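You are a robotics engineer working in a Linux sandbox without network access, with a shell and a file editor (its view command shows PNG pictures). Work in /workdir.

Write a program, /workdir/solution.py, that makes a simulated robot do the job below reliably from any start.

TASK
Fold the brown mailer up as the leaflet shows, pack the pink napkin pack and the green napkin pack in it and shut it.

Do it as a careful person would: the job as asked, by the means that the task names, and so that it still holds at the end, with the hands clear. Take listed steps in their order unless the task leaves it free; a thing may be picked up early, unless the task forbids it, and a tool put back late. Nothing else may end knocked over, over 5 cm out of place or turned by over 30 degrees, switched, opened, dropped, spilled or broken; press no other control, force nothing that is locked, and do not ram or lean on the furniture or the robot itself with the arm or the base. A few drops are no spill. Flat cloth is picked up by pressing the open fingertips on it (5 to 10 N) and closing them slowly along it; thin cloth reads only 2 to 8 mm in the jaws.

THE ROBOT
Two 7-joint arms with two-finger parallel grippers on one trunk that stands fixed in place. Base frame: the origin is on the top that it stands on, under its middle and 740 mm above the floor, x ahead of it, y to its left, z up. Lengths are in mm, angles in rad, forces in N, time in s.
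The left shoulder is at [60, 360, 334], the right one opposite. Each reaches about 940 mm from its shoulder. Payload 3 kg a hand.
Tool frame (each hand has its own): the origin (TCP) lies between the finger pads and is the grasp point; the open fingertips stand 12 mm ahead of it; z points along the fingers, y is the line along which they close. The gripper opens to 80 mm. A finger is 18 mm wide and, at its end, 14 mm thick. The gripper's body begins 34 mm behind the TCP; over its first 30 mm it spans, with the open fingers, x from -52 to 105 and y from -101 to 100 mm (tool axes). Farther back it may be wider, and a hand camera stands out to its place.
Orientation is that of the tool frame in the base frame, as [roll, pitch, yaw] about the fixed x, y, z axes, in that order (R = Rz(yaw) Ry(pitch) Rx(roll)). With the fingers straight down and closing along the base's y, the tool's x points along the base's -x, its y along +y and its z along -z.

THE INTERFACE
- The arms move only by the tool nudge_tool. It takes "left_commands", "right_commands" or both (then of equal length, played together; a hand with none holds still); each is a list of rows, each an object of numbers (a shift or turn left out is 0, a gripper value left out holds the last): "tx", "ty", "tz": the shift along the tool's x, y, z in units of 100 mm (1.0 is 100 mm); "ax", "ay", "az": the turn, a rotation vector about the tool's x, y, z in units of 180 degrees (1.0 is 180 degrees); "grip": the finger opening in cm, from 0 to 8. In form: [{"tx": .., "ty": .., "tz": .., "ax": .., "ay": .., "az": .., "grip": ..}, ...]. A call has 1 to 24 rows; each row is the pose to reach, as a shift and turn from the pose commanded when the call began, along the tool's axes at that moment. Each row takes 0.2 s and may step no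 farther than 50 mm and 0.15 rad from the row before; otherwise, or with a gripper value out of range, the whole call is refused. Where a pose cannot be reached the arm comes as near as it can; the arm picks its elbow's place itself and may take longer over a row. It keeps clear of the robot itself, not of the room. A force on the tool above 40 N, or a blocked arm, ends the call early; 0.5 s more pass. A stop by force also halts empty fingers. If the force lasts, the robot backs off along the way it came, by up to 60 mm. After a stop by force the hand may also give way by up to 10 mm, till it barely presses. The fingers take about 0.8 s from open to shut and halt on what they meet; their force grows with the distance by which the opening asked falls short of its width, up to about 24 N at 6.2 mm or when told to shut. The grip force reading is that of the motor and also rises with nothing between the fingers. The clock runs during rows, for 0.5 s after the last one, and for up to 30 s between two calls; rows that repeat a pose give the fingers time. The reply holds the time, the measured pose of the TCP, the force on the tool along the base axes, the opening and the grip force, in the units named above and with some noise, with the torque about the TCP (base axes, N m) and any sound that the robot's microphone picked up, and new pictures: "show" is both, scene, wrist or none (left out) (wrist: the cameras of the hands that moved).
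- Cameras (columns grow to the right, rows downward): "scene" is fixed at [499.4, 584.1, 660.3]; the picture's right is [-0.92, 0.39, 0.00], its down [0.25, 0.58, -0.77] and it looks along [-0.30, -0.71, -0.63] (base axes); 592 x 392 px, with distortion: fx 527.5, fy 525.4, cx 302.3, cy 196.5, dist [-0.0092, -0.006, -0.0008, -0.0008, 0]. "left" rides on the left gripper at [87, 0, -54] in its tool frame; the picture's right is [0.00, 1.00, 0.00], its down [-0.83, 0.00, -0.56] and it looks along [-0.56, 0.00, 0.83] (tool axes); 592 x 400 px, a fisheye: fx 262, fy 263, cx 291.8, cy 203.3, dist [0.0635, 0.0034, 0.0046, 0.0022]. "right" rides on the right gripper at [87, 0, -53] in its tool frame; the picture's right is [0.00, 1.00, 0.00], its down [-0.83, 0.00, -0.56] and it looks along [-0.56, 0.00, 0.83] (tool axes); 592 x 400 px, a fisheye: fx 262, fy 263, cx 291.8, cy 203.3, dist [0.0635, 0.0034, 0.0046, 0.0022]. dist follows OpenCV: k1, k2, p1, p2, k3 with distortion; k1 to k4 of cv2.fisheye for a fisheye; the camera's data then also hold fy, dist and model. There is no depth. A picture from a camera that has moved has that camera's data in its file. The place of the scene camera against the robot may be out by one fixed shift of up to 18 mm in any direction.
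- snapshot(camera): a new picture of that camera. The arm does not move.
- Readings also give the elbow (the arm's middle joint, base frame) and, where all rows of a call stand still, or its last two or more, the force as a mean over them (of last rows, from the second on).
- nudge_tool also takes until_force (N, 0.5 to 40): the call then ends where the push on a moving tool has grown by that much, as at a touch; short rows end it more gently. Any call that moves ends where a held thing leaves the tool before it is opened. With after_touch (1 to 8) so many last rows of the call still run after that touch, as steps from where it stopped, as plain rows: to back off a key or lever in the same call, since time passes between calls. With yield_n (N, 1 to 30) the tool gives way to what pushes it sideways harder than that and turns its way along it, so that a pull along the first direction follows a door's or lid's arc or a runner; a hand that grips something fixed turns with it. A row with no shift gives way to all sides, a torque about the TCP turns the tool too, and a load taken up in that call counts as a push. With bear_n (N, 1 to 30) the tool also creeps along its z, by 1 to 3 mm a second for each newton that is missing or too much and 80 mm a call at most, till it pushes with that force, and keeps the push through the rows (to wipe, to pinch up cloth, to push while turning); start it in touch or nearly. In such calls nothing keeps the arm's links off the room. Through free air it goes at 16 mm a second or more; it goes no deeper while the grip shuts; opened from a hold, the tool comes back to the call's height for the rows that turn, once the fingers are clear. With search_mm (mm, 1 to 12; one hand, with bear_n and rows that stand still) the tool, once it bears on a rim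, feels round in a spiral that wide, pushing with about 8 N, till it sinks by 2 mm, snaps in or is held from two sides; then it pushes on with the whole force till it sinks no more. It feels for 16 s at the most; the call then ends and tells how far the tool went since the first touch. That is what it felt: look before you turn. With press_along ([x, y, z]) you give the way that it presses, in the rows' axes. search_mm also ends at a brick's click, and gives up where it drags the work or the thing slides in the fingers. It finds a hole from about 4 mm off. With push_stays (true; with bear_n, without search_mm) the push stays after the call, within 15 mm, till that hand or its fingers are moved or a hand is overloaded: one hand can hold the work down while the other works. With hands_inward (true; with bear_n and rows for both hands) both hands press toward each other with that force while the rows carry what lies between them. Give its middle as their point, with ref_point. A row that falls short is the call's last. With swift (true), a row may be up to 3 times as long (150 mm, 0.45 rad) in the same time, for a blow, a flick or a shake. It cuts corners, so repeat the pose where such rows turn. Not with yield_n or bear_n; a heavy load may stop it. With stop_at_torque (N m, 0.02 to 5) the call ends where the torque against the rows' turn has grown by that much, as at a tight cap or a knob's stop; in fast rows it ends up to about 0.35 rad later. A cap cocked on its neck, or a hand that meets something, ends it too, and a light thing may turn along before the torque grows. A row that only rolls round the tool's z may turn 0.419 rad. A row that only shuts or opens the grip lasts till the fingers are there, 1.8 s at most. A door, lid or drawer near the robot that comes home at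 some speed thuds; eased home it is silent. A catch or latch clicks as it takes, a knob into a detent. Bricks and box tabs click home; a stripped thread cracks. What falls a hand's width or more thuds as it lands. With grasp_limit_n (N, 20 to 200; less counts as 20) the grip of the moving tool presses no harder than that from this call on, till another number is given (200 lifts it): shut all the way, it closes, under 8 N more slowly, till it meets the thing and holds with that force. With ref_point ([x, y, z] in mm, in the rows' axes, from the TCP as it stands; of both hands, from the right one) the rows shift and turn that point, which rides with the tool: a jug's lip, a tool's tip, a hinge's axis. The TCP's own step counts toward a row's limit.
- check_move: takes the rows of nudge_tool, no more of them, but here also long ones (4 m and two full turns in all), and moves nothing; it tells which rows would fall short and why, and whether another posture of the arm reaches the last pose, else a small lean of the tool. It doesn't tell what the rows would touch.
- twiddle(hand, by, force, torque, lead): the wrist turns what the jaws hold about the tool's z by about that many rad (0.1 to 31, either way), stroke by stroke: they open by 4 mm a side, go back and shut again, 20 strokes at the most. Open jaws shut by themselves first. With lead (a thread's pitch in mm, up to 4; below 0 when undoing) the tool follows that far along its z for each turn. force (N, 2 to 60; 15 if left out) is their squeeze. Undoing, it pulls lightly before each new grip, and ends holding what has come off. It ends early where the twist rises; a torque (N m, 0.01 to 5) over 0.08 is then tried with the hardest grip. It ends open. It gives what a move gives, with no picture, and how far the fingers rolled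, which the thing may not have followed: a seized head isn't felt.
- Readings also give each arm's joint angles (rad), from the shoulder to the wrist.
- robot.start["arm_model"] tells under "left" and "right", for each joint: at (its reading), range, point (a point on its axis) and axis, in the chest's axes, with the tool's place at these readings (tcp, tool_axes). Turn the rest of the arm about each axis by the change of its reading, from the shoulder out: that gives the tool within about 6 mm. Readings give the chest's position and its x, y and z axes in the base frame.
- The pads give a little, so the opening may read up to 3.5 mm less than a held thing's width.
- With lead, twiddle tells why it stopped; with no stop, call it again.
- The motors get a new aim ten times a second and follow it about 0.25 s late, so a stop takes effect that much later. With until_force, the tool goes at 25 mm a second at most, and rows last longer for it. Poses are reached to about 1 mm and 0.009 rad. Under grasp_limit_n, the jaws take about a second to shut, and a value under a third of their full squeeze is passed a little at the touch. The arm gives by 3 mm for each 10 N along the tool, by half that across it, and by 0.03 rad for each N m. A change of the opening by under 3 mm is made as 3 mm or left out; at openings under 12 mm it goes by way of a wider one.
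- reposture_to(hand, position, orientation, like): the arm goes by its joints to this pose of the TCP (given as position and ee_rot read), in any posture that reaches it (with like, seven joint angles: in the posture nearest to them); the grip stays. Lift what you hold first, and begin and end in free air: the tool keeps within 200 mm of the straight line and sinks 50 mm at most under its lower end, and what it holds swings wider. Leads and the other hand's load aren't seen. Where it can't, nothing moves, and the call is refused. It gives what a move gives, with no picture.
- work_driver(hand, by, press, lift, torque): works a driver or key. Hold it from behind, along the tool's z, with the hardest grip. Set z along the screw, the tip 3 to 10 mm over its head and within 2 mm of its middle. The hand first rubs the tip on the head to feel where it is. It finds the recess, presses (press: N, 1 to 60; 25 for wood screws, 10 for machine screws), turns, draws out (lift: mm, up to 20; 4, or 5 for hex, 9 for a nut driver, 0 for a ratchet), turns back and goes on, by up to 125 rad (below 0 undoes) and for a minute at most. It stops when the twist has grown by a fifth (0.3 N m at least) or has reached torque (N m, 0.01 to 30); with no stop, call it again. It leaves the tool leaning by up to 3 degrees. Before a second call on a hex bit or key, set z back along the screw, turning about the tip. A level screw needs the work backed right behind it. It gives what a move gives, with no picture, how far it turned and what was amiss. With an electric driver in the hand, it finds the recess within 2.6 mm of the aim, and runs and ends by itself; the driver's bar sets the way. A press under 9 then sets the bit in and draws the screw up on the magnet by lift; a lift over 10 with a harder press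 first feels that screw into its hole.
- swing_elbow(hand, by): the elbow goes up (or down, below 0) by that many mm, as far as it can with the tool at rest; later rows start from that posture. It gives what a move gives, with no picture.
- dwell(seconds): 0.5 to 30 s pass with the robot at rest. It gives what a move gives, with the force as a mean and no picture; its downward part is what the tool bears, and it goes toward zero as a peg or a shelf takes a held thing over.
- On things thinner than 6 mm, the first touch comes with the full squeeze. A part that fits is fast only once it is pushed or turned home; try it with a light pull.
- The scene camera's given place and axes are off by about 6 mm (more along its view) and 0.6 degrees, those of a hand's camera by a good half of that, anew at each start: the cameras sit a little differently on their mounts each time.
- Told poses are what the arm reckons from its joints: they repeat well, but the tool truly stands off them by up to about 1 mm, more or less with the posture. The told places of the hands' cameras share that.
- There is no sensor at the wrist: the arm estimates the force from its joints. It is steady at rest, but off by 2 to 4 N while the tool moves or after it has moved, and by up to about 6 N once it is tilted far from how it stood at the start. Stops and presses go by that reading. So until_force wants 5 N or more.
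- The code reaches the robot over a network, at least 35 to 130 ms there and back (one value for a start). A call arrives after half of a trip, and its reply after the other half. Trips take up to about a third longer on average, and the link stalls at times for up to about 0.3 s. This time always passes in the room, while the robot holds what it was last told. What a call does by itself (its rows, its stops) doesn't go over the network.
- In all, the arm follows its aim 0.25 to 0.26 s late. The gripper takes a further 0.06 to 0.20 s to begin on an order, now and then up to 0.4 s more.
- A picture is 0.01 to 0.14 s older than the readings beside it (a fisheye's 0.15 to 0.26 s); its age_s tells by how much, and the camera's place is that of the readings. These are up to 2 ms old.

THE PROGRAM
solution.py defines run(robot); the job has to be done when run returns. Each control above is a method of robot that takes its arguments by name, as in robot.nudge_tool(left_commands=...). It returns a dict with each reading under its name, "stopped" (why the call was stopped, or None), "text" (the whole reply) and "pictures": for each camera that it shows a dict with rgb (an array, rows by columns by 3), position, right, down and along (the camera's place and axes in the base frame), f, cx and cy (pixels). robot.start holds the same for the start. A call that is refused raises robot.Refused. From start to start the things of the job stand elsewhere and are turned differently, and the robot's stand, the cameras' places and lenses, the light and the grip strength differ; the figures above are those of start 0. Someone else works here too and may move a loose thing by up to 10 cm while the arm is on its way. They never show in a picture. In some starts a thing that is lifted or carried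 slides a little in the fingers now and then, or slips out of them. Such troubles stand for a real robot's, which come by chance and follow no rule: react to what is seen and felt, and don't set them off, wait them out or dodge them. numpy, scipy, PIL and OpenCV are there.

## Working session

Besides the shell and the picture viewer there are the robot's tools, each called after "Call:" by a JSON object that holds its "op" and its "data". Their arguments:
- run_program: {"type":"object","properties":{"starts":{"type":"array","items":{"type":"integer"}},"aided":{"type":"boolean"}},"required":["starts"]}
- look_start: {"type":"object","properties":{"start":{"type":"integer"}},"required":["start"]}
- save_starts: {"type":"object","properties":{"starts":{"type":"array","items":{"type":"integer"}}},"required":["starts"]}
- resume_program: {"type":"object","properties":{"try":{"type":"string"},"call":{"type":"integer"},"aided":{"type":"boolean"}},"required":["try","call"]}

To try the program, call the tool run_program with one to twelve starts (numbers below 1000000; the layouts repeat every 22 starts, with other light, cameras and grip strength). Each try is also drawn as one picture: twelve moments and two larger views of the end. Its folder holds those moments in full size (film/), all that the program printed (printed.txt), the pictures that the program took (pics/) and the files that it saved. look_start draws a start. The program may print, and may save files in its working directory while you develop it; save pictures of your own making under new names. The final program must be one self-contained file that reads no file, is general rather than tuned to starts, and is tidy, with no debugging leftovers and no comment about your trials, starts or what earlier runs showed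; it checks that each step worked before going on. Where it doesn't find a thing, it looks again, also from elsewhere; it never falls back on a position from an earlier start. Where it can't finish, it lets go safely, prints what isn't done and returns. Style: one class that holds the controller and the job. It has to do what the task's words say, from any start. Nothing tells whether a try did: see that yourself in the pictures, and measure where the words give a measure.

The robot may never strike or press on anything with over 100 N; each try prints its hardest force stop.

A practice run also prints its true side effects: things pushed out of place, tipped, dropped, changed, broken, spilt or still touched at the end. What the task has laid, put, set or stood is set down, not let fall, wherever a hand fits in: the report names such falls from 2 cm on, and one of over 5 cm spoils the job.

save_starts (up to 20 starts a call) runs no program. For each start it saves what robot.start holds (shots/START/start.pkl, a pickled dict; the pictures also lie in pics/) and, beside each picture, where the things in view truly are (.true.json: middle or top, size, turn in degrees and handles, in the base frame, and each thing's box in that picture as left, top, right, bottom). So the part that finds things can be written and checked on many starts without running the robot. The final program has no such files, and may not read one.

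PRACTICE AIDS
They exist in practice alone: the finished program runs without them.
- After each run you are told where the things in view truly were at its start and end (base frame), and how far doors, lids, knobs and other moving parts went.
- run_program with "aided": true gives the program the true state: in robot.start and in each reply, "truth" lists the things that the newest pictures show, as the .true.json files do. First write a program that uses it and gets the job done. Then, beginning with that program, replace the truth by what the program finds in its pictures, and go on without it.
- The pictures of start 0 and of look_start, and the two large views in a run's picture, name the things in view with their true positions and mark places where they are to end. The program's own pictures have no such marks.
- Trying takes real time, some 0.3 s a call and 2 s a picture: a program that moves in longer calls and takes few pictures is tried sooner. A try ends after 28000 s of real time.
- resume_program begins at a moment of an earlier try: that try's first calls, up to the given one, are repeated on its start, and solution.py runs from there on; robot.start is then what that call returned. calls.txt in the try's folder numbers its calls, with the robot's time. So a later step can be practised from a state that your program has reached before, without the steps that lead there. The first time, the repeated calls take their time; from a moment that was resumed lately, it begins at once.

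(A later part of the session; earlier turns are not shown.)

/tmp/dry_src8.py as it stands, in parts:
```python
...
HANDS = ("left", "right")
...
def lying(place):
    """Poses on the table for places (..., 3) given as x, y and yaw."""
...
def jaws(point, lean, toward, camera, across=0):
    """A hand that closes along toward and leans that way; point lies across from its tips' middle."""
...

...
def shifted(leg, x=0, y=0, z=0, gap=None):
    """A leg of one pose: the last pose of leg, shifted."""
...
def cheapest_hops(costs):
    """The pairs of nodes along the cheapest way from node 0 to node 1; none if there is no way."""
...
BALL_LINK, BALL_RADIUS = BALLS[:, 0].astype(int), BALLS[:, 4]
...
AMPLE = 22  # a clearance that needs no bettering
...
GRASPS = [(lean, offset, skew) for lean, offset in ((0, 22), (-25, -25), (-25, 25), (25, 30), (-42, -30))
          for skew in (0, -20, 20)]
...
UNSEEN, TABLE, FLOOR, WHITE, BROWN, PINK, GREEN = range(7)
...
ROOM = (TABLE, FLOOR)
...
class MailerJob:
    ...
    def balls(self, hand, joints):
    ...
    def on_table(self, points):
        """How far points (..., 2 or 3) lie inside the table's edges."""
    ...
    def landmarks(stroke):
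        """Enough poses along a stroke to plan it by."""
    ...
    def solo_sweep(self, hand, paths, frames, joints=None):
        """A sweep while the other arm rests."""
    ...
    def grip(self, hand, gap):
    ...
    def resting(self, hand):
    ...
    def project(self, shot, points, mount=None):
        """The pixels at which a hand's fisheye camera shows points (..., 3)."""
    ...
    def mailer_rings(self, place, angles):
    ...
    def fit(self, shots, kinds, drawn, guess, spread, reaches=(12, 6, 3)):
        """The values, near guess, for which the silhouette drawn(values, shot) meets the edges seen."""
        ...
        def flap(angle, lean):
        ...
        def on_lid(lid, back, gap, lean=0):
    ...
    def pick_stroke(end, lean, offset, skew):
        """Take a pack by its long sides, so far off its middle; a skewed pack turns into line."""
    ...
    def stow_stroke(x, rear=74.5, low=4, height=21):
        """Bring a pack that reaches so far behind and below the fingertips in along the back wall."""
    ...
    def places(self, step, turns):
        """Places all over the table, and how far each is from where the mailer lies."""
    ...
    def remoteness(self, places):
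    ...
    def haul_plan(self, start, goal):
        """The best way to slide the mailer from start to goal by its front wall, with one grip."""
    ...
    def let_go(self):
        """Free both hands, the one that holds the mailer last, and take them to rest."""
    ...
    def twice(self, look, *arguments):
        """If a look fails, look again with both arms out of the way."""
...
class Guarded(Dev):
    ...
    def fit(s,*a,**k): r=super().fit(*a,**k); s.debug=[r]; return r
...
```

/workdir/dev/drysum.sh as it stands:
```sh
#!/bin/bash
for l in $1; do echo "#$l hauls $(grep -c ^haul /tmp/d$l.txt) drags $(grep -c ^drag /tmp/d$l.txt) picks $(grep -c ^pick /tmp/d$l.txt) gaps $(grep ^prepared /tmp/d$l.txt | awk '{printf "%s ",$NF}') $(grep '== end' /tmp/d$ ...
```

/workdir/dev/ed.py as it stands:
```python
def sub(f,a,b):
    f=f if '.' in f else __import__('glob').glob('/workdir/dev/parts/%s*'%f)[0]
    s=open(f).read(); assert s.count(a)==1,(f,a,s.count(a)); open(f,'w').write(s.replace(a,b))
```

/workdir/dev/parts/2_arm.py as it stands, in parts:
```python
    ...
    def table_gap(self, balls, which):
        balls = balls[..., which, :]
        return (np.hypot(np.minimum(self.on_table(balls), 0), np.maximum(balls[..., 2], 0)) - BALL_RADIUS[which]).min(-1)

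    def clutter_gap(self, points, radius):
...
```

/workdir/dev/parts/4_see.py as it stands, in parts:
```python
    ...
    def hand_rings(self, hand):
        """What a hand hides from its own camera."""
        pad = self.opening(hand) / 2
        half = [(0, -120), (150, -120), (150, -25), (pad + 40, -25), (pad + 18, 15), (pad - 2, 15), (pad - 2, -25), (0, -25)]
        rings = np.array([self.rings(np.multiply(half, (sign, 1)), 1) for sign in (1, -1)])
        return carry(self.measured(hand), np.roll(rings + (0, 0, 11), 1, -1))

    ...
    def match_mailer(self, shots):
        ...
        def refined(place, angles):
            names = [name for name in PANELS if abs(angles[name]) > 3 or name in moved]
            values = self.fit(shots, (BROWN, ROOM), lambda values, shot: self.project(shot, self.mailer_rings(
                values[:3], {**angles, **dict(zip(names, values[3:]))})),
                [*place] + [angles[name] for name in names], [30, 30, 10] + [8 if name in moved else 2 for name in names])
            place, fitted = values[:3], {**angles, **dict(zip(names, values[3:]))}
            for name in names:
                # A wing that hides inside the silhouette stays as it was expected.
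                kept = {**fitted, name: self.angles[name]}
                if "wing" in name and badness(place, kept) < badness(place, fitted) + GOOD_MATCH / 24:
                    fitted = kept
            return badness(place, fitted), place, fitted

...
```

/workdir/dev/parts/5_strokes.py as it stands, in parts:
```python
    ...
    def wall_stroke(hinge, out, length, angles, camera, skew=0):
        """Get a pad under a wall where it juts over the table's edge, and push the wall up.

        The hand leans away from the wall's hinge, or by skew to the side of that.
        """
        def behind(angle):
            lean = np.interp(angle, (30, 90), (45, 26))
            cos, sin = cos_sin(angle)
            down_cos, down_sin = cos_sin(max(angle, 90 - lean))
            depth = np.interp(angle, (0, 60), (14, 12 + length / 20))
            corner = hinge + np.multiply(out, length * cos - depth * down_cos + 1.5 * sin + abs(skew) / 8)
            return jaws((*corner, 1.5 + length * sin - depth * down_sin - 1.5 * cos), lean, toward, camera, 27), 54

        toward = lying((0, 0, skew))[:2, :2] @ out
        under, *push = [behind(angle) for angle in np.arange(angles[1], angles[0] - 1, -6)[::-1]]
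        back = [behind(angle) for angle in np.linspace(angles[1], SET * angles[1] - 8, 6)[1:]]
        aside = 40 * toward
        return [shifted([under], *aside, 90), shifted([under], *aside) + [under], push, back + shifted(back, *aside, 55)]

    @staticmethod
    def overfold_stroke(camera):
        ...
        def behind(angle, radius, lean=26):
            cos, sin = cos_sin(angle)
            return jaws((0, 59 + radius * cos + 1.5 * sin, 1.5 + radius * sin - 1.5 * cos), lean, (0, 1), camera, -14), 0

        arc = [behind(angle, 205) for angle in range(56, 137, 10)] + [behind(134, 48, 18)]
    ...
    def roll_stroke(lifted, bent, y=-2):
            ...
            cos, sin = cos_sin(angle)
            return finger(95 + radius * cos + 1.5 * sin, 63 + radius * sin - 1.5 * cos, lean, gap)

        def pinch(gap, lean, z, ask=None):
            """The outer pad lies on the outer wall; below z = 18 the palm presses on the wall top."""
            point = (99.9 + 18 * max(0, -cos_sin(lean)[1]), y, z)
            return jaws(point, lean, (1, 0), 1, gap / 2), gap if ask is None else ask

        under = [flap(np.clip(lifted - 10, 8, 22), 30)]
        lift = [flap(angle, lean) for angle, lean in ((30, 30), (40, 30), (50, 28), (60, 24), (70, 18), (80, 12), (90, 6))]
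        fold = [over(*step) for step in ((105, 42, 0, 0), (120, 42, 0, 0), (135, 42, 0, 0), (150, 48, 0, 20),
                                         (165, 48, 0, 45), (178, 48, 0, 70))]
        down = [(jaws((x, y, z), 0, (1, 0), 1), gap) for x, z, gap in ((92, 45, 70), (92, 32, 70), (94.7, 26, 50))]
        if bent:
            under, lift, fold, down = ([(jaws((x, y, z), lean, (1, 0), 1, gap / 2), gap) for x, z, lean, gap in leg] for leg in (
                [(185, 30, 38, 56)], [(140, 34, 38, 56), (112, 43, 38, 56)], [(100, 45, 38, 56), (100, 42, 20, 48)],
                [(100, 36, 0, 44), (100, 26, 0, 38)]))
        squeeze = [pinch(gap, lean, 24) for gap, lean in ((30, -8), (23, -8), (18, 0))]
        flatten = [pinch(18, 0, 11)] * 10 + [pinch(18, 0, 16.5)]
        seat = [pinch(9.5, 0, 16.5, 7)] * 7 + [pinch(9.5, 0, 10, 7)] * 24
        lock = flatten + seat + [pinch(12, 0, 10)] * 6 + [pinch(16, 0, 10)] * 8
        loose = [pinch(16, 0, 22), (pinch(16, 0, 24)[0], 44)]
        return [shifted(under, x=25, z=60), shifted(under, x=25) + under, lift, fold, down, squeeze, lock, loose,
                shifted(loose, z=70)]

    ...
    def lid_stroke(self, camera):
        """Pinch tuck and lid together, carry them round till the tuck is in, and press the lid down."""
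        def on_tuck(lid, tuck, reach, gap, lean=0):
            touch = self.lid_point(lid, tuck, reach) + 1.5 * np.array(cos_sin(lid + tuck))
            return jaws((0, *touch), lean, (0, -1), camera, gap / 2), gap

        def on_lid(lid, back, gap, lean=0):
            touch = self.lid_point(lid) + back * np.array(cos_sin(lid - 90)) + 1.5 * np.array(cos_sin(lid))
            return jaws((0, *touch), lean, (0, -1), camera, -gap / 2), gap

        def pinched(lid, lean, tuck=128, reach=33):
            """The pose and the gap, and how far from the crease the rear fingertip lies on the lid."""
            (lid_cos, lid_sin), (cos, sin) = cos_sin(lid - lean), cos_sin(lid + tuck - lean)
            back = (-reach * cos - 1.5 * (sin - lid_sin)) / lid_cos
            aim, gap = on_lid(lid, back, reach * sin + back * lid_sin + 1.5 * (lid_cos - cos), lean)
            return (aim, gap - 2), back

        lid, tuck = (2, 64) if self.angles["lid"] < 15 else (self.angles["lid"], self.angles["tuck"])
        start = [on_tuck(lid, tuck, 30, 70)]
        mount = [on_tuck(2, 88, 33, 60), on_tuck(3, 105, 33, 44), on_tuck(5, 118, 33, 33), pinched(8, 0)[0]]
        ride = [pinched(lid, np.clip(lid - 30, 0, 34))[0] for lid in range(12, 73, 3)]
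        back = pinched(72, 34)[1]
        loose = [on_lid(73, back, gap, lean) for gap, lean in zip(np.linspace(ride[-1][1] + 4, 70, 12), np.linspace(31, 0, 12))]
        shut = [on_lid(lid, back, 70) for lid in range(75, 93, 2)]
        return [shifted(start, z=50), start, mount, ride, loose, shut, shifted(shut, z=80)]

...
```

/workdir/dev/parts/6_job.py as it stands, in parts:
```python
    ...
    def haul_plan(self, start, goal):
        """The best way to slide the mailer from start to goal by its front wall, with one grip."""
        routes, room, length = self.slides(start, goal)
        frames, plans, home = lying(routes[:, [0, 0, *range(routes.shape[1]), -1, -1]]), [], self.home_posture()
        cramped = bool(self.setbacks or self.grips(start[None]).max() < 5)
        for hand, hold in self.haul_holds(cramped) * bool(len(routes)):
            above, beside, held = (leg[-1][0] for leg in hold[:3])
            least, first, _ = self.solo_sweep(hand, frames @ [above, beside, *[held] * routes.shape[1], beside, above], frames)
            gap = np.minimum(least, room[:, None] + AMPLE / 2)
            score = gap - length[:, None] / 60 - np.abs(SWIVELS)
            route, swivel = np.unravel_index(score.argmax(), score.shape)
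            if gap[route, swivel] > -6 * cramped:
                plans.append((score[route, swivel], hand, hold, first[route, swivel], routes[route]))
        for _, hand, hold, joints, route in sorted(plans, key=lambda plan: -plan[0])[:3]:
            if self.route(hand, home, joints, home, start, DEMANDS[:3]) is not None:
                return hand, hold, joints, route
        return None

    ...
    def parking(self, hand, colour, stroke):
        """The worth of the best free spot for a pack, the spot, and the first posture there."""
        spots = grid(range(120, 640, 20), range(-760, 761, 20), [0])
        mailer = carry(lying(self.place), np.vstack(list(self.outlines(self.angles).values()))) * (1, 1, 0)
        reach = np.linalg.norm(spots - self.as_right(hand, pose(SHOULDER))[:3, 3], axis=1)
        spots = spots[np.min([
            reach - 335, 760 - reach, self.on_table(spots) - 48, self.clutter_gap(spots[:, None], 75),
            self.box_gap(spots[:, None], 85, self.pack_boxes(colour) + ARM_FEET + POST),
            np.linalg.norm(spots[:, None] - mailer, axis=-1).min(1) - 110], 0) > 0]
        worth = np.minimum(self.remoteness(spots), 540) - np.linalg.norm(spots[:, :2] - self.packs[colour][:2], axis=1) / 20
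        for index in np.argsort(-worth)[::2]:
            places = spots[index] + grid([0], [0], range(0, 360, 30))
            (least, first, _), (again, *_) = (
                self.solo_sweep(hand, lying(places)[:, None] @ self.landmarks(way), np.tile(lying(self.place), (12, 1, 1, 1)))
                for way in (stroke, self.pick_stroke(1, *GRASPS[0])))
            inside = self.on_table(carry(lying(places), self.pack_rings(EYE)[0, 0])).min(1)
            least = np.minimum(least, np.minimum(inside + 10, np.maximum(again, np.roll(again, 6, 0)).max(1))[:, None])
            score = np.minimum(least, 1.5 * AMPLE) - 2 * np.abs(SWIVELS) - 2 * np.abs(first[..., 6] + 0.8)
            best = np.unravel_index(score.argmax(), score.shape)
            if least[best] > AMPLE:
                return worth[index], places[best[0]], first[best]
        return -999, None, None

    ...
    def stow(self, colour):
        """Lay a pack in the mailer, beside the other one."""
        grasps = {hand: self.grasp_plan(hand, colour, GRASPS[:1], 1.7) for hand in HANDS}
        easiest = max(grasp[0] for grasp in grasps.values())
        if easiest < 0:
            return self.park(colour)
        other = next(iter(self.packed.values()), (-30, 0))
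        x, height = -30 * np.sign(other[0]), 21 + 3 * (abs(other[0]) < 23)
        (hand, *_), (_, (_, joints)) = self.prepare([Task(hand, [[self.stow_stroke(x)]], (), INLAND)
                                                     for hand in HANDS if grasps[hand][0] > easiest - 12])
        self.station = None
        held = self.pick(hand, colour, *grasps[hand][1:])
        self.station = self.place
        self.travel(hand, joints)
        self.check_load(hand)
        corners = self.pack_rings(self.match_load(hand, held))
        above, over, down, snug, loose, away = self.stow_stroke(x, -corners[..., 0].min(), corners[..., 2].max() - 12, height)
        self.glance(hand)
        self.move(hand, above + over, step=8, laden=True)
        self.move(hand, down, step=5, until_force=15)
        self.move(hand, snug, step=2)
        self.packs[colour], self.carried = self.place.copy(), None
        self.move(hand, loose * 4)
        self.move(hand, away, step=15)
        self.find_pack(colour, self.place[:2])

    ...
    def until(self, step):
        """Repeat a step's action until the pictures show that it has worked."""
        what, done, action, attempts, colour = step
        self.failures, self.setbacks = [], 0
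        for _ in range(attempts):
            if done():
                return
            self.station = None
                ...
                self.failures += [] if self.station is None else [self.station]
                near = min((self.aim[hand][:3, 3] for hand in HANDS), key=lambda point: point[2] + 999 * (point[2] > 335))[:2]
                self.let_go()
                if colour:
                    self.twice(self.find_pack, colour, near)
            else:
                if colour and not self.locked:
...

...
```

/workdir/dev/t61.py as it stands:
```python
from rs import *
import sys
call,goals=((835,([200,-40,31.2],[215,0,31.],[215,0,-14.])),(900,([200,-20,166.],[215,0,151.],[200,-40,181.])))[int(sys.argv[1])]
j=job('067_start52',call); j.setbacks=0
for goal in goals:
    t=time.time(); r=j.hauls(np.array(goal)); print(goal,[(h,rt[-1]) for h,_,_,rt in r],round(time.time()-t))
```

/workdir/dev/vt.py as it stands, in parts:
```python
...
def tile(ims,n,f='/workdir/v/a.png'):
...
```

```bash
cd /workdir/dev; cat > e75.py <<'E'
from ed import sub
sub('2','''        return (np.hypot(np.minimum(self.on_table(balls), 0), np.maximum(balls[..., 2], 0)) - BALL_RADIUS[which]).min(-1)
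''','''        beside, above = np.minimum(self.on_table(balls), 0), np.maximum(balls[..., 2], 0)
        return (np.hypot(beside, above) - BALL_RADIUS[which]).min(-1)
''')
sub('4','''        half = [(0, -120), (150, -120), (150, -25), (pad + 40, -25), (pad + 18, 15), (pad - 2, 15), (pad - 2, -25), (0, -25)]
''','''        half = [(0, -120), (150, -120), (150, -25),
                (pad + 40, -25), (pad + 18, 15), (pad - 2, 15), (pad - 2, -25), (0, -25)]
''')
sub('4','''            values = self.fit(shots, (BROWN, ROOM), lambda values, shot: self.project(shot, self.mailer_rings(
                values[:3], {**angles, **dict(zip(names, values[3:]))})),
                [*place] + [angles[name] for name in names], [30, 30, 10] + [8 if name in moved else 2 for name in names])
''','''            guess = [*place] + [angles[name] for name in names]
            spread = [30, 30, 10] + [8 if name in moved else 2 for name in names]
            values = self.fit(shots, (BROWN, ROOM), lambda values, shot: self.project(shot, self.mailer_rings(
                values[:3], {**angles, **dict(zip(names, values[3:]))})), guess, spread)
''')
sub('5','''        return [shifted([under], *aside, 90), shifted([under], *aside) + [under], push, back + shifted(back, *aside, 55)]
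''','''        return [shifted([under], *aside, 90), shifted([under], *aside) + [under], push,
                back + shifted(back, *aside, 55)]
''')
sub('5','''            return jaws((0, 59 + radius * cos + 1.5 * sin, 1.5 + radius * sin - 1.5 * cos), lean, (0, 1), camera, -14), 0
''','''            touch = (0, 59 + radius * cos + 1.5 * sin, 1.5 + radius * sin - 1.5 * cos)
            return jaws(touch, lean, (0, 1), camera, -14), 0
''')
sub('5','''        lift = [flap(angle, lean) for angle, lean in ((30, 30), (40, 30), (50, 28), (60, 24), (70, 18), (80, 12), (90, 6))]
''','''        lift = [flap(angle, lean) for angle, lean in zip(range(30, 91, 10), (30, 30, 28, 24, 18, 12, 6))]
''')
sub('5','''        under = [flap(np.clip(lifted - 10, 8, 22), 30)]
''','''        def outer_pad(*steps):
            return [(jaws((x, y, z), lean, (1, 0), 1, gap / 2), gap) for x, z, lean, gap in steps]

        under = [flap(np.clip(lifted - 10, 8, 22), 30)]
''')
sub('5','''            under, lift, fold, down = ([(jaws((x, y, z), lean, (1, 0), 1, gap / 2), gap) for x, z, lean, gap in leg] for leg in (
                [(185, 30, 38, 56)], [(140, 34, 38, 56), (112, 43, 38, 56)], [(100, 45, 38, 56), (100, 42, 20, 48)],
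                [(100, 36, 0, 44), (100, 26, 0, 38)]))
''','''            under, lift = outer_pad((185, 30, 38, 56)), outer_pad((140, 34, 38, 56), (112, 43, 38, 56))
            fold, down = outer_pad((100, 45, 38, 56), (100, 42, 20, 48)), outer_pad((100, 36, 0, 44), (100, 26, 0, 38))
''')
sub('5','''        loose = [on_lid(73, back, gap, lean) for gap, lean in zip(np.linspace(ride[-1][1] + 4, 70, 12), np.linspace(31, 0, 12))]
''','''        loose = [on_lid(73, back, gap, lean) for gap, lean in np.linspace((ride[-1][1] + 4, 31), (70, 0), 12)]
''')
sub('6','''            least, first, _ = self.solo_sweep(hand, frames @ [above, beside, *[held] * routes.shape[1], beside, above], frames)
''','''            paths = frames @ [above, beside, *[held] * routes.shape[1], beside, above]
            least, first, _ = self.solo_sweep(hand, paths, frames)
''')
sub('6','''        worth = np.minimum(self.remoteness(spots), 540) - np.linalg.norm(spots[:, :2] - self.packs[colour][:2], axis=1) / 20
''','''        way = np.linalg.norm(spots[:, :2] - self.packs[colour][:2], axis=1)
        worth, frames = np.minimum(self.remoteness(spots), 540) - way / 20, np.tile(lying(self.place), (12, 1, 1, 1))
''')
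sub('6','''            (least, first, _), (again, *_) = (
                self.solo_sweep(hand, lying(places)[:, None] @ self.landmarks(way), np.tile(lying(self.place), (12, 1, 1, 1)))
                for way in (stroke, self.pick_stroke(1, *GRASPS[0])))
''','''            (least, first, _), (again, *_) = (
                self.solo_sweep(hand, lying(places)[:, None] @ self.landmarks(each), frames)
                for each in (stroke, self.pick_stroke(1, *GRASPS[0])))
''')
sub('6','''        above, over, down, snug, loose, away = self.stow_stroke(x, -corners[..., 0].min(), corners[..., 2].max() - 12, height)
''','''        rear, low = -corners[..., 0].min(), corners[..., 2].max() - 12
        above, over, down, snug, loose, away = self.stow_stroke(x, rear, low, height)
''')
sub('6','''                near = min((self.aim[hand][:3, 3] for hand in HANDS), key=lambda point: point[2] + 999 * (point[2] > 335))[:2]
                self.let_go()
                if colour:
                    self.twice(self.find_pack, colour, near)
''','''                busy = min(HANDS, key=lambda hand: (self.resting(hand), self.aim[hand][2, 3]))
                near = self.aim[busy][:2, 3]
                self.let_go()
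                if colour:
                    self.twice(self.find_pack, colour, near)
''')
E
python3 e75.py; awk 'length>120 {print FILENAME":"FNR": "$0}' parts/*.py; cat > t65.py <<'E'
import glob,numpy as np
def load(d):
    ns={}; exec(''.join(open(f).read() for f in sorted(glob.glob(d+'/*.py'))),ns); return ns['MailerJob']
N,O=load('parts'),load('old/parts_067')
def same(a,b): return len(a)==len(b) and all(len(x)==len(y) and all(np.allclose(p[0],q[0]) and np.isclose(p[1],q[1]) for p,q in zip(x,y)) for x,y in zip(a,b))
n,o=object.__new__(N),object.__new__(O); n.angles=o.angles=dict(lid=2,tuck=63)
for f,a in (('roll_stroke',(40,False)),('roll_stroke',(60,True)),('overfold_stroke',(1,)),('wall_stroke',((68,-59),(0,-1),58.5,(-13,143),1,25)),('lid_stroke',(1,)),('wall_hold',(-70,22))): print(f,same(getattr(n,f)(*a),getattr(o,f)(*a)))
E
python3 t65.py; sleep 150; ./drysum.sh "8 20"; grep -E "^(haul|no haul|prepared|==|drag)" /tmp/d8.txt /tmp/d20.txt | cut -c1-150
```

```text
roll_stroke True
roll_stroke True
overfold_stroke True
wall_stroke True
lid_stroke True
wall_hold True
#8 hauls 7 drags 0 picks 0 gaps 26 27 23 31 30   call 688 t377 cpu53
      !! {'right_l5_2|tuck flap': -5.0}
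      !! {'right_l5_2|tuck flap': 0.0}
#20 hauls 13 drags 7 picks 4 gaps 33 32 26 20 26 22 28 31 32 33 29 24 29 23  
      !! {'left_l2_0|right_l5_2': 6.0}
/tmp/d8.txt:== raising the front wall: call 523 t0 cpu1
/tmp/d8.txt:== raising the back wall: call 523 t0 cpu1
/tmp/d8.txt:== folding the ears: call 523 t0 cpu1
/tmp/d8.txt:== rolling the side walls: call 523 t0 cpu1
/tmp/d8.txt:== packing the pink pack: call 523 t0 cpu1
/tmp/d8.txt:== packing the green pack: call 523 t0 cpu1
/tmp/d8.txt:== folding the lid's wings: call 523 t0 cpu1
/tmp/d8.txt:haul left [212.8   0.1 137.9] [213.9   0.1 145.4] [215.    0.  152.9]
/tmp/d8.txt:prepared right side left [216.8   0.4 153.3] hold [1] way [0] cpu8 gap 26
/tmp/d8.txt:haul left [219.    2.3 152.9] [179.5 111.1 137.9] [140.   40.  122.9]
/tmp/d8.txt:haul right [140.   40.  122.9] [170.   60.   85.4] [200.   80.   47.9]
/tmp/d8.txt:haul right [200.   80.   47.9] [200.   40.   32.9] [200.    0.   17.9]
/tmp/d8.txt:prepared left side right [201.   -0.2  17.9] hold [1] way [0] cpu18 gap 27
/tmp/d8.txt:== creasing the tuck: call 607 t191 cpu28
/tmp/d8.txt:haul right [201.4  -0.   18.5] [185.7  40.   41. ] [170.   80.   63.5]
/tmp/d8.txt:haul right [170.   80.   63.5] [185.  60.  86.] [200.   40.  108.5]
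/tmp/d8.txt:haul left [200.   40.  108.5] [200.  20. 116.] [200.    0.  123.5]
/tmp/d8.txt:prepared right side left [200.8   0.1 123.6] hold [0] way [1] cpu23 gap 23
/tmp/d8.txt:== folding the tuck: call 659 t305 cpu52
/tmp/d8.txt:prepared left side None [201.1   1.6 123.6] hold [] way [0] cpu0 gap 31
/tmp/d8.txt:== shutting the lid: call 670 t333 cpu52
/tmp/d8.txt:prepared left side None [201.4   0.8 122.5] hold [] way [0] cpu0 gap 30
/tmp/d8.txt:== end: call 688 t377 cpu53
/tmp/d20.txt:== laying the green pack aside: call 19 t39 cpu1
/tmp/d20.txt:== laying the pink pack aside: call 19 t39 cpu1
/tmp/d20.txt:== raising the front wall: call 41 t83 cpu65
/tmp/d20.txt:drag [  57. -189.  -93.] [ 395.  400. -108.]
/tmp/d20.txt:drag [  58.5  -84.6 -107.6] [ 395.   400.  -107.6]
/tmp/d20.txt:drag [  69.4   20.9 -108. ] [ 395.  400. -108.]
/tmp/d20.txt:drag [ 138.1   99.6 -108. ] [ 395.  400. -108.]
/tmp/d20.txt:drag [ 206.1  178.8 -107.5] [ 395.   400.  -107.5]
/tmp/d20.txt:drag [ 274.4  258.  -107.3] [ 395.   400.  -107.3]
/tmp/d20.txt:drag [ 342.1  338.8 -107.4] [ 395.   400.  -107.4]
/tmp/d20.txt:prepared left side left [ 403.   408.  -108.4] hold [1] way [2] cpu28 gap 33
/tmp/d20.txt:== raising the back wall: call 151 t298 cpu94
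/tmp/d20.txt:haul left [ 403.6  408.9 -108.7] [ 436.8  384.4 -101.2] [470.  360.  -93.7]
/tmp/d20.txt:haul right [470.  360.  -93.7] [440.  360.  -71.2] [410.  360.  -48.7]
/tmp/d20.txt:prepared left side left [412.3 358.5 -48.7] hold [0] way [0] cpu16 gap 32
/tmp/d20.txt:== folding the ears: call 219 t446 cpu110
/tmp/d20.txt:haul right [412.1 360.1 -48.1] [426.  360.  -70.6] [440.  360.  -93.1]
/tmp/d20.txt:prepared left side left [440.2 360.4 -93.4] hold [0] way [0] cpu5 gap 26
/tmp/d20.txt:haul right [438.2 360.  -93.4] [431.6 360.  -48.4] [425.  360.   -3.4]
/tmp/d20.txt:prepared left side right [426.2 361.2  -3.5] hold [0] way [0] cpu4 gap 20
/tmp/d20.txt:haul right [425.9 360.2  -4.1] [403.  350.1 -49.1] [380.  340.  -94.1]
/tmp/d20.txt:prepared left side left [378.3 342.  -94.3] hold [0] way [0] cpu6 gap 26
/tmp/d20.txt:haul right [377.9 340.7 -94. ] [348.9 340.3 -34. ] [320. 340.  26.]
/tmp/d20.txt:prepared left side right [318.4 339.8  25.7] hold [2] way [0] cpu6 gap 22
/tmp/d20.txt:== rolling the side walls: call 338 t704 cpu133
/tmp/d20.txt:haul right [318.8 339.3  25.2] [311.9 329.6  40.2] [305.  320.   55.2]
/tmp/d20.txt:prepared left side right [305.  320.4  55.2] hold [0] way [0] cpu5 gap 28
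/tmp/d20.txt:haul right [305.3 319.8  55.1] [312.6 319.9  47.6] [320.  320.   40.1]
/tmp/d20.txt:prepared left side right [319.3 319.6  39.7] hold [0] way [0] cpu5 gap 31
/tmp/d20.txt:haul right [317.6 319.8  39.6] [333.8 309.9 -20.4] [350.  300.  -80.4]
/tmp/d20.txt:prepared left side left [348.4 300.5 -80.8] hold [0] way [0] cpu5 gap 32
/tmp/d20.txt:haul right [348.4 301.2 -80.7] [364.2 300.6 -88.2] [380.  300.  -95.7]
/tmp/d20.txt:prepared left side left [381.1 298.8 -95.6] hold [0] way [0] cpu7 gap 33
/tmp/d20.txt:== packing the pink pack: call 462 t1021 cpu157
/tmp/d20.txt:prepared right side None [380.5 297.9 -95.8] hold [] way [0] cpu0 gap 29
/tmp/d20.txt:== packing the green pack: call 483 t1058 cpu158
/tmp/d20.txt:haul right [381.  298.4 -96.9] [380.5 299.2 -81.9] [380.  300.  -66.9]
/tmp/d20.txt:prepared right side None [381.5 301.9 -66.4] hold [] way [0] cpu4 gap 24
/tmp/d20.txt:== folding the lid's wings: call 534 t1174 cpu166
/tmp/d20.txt:haul right [381.3 300.8 -66. ] [373.2 320.4 -73.5] [365. 340. -81.]
/tmp/d20.txt:prepared left side left [364.6 341.2 -80.9] hold [1] way [0] cpu7 gap 29
/tmp/d20.txt:haul right [365.6 341.6 -80.6] [350.3 330.8 -35.6] [335.  320.    9.4]
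/tmp/d20.txt:prepared left side right [335.  321.8   9.4] hold [0] way [0] cpu9 gap 23
/tmp/d20.txt:== creasing the tuck: call 595 t1315 cpu184
```

```bash
cd /workdir/dev; grep -B6 -A2 '!!' /tmp/d8.txt | cut -c1-170 | head -n 40; pkill -f dry.py; cat mk.sh; cat x8.py; ./mk.sh x8.py; python3 -c "import ast;ast.parse(open('/workdir/solution.py').read())"
```

```text
haul right [200.   80.   47.9] [200.   40.   32.9] [200.    0.   17.9]
prepared left side right [201.   -0.2  17.9] hold [1] way [0] cpu18 gap 27
== creasing the tuck: call 607 t191 cpu28
haul right [201.4  -0.   18.5] [185.7  40.   41. ] [170.   80.   63.5]
haul right [170.   80.   63.5] [185.  60.  86.] [200.   40.  108.5]
haul left [200.   40.  108.5] [200.  20. 116.] [200.    0.  123.5]
      !! {'right_l5_2|tuck flap': -5.0}
      !! {'right_l5_2|tuck flap': 0.0}
prepared right side left [200.8   0.1 123.6] hold [0] way [1] cpu23 gap 23
== folding the tuck: call 659 t305 cpu52
#!/bin/bash
cd /workdir/dev; cat parts/*.py dbg.py $1 > ../solution.py
python3 - $2 $3 >> ../solution.py <<'P'
import sys,pickle,glob,base64,zlib
st=None
if len(sys.argv)>2:
    L=pickle.load(open(glob.glob('/workdir/runs/%s/state.pkl'%(sys.argv[1] if '_' in sys.argv[1] else sys.argv[1]+'_*'))[0],'rb')); st=[r['state'] for r in L if r['state']['n']==int(sys.argv[2])][-1]
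print('STATE=%r'%(st and base64.b64encode(zlib.compress(pickle.dumps(st)))))
P
def run(robot):
    Dev.GUARD=False; drive(robot,lambda j:j.run())
```

```bash
cd /workdir/dev; cat > e76.py <<'E'
from ed import sub
sub('6','''    def haul_plan(self, start, goal):
        """The best way to slide the mailer from start to goal by its front wall, with one grip."""''','''    def haul_plan(self, start, goal, wanted=0):
        """The best way, with the wanted clearance, to slide the mailer by its front wall with one grip."""''')
sub('6','if gap[route, swivel] > -6 * cramped:','if gap[route, swivel] > wanted - 6 * cramped:')
sub('6','''        for _ in range(16):
            pairs = cheapest_hops(costs)''','''        for wanted in [AMPLE / 2] * 10 + [0] * 8:
            pairs = cheapest_hops(costs)''')
sub('6','self.haul_plan(places[start], places[end])','self.haul_plan(places[start], places[end], wanted)')
E
python3 e76.py; OMP_NUM_THREADS=1 python3 t61.py 0 > /tmp/a0 2>&1 & sleep 2; OMP_NUM_THREADS=1 timeout 100 python3 -u dry.py 8 from=ctt to=shutting > /tmp/d8.txt 2>&1; wait; cat /tmp/a0; grep -E "^(haul|no haul|prepared|==|drag|Set)|!!" /tmp/d8.txt | tail -n 12 | cut -c1-150; ./mk.sh x8.py; rm -rf old/parts_068; cp -r parts old/parts_068
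```

```text
[200, -40, 31.2] [('left', array([230. , -40. , 136.2])), ('left', array([170. ,   0. ,  91.2])), ('right', array([230. ,   0. ,  31.2])), ('right', array([200. , -40. ,  31.2]))] 26
[215, 0, 31.0] [('left', array([230. , -40. , 136.2])), ('left', array([170. ,   0. ,  91.2])), ('right', array([230. ,  40. ,  61.2])), ('right', array([215.,   0.,  31.]))] 22
[215, 0, -14.0] [('left', array([260. , -40. , 241.2])), ('right', array([200. ,  40. , 301.2])), ('right', array([215.,   0., 346.]))] 42
== rolling the side walls: call 607 t0 cpu1
== packing the pink pack: call 607 t0 cpu1
== packing the green pack: call 607 t0 cpu1
== folding the lid's wings: call 607 t0 cpu1
== creasing the tuck: call 607 t0 cpu1
haul right [201.4  -0.   18.5] [200.7  20.   33.5] [200.   40.   48.5]
haul right [200.   40.   48.5] [170.  40.  71.] [140.   40.   93.5]
haul left [140.   40.   93.5] [170.   20.  108.5] [200.    0.  123.5]
prepared right side left [201.8   0.4 123.9] hold [0] way [1] cpu40 gap 23
== folding the tuck: call 659 t120 cpu41
prepared left side None [204.    2.3 123.5] hold [] way [0] cpu0 gap 31
== shutting the lid: call 670 t148 cpu41
```

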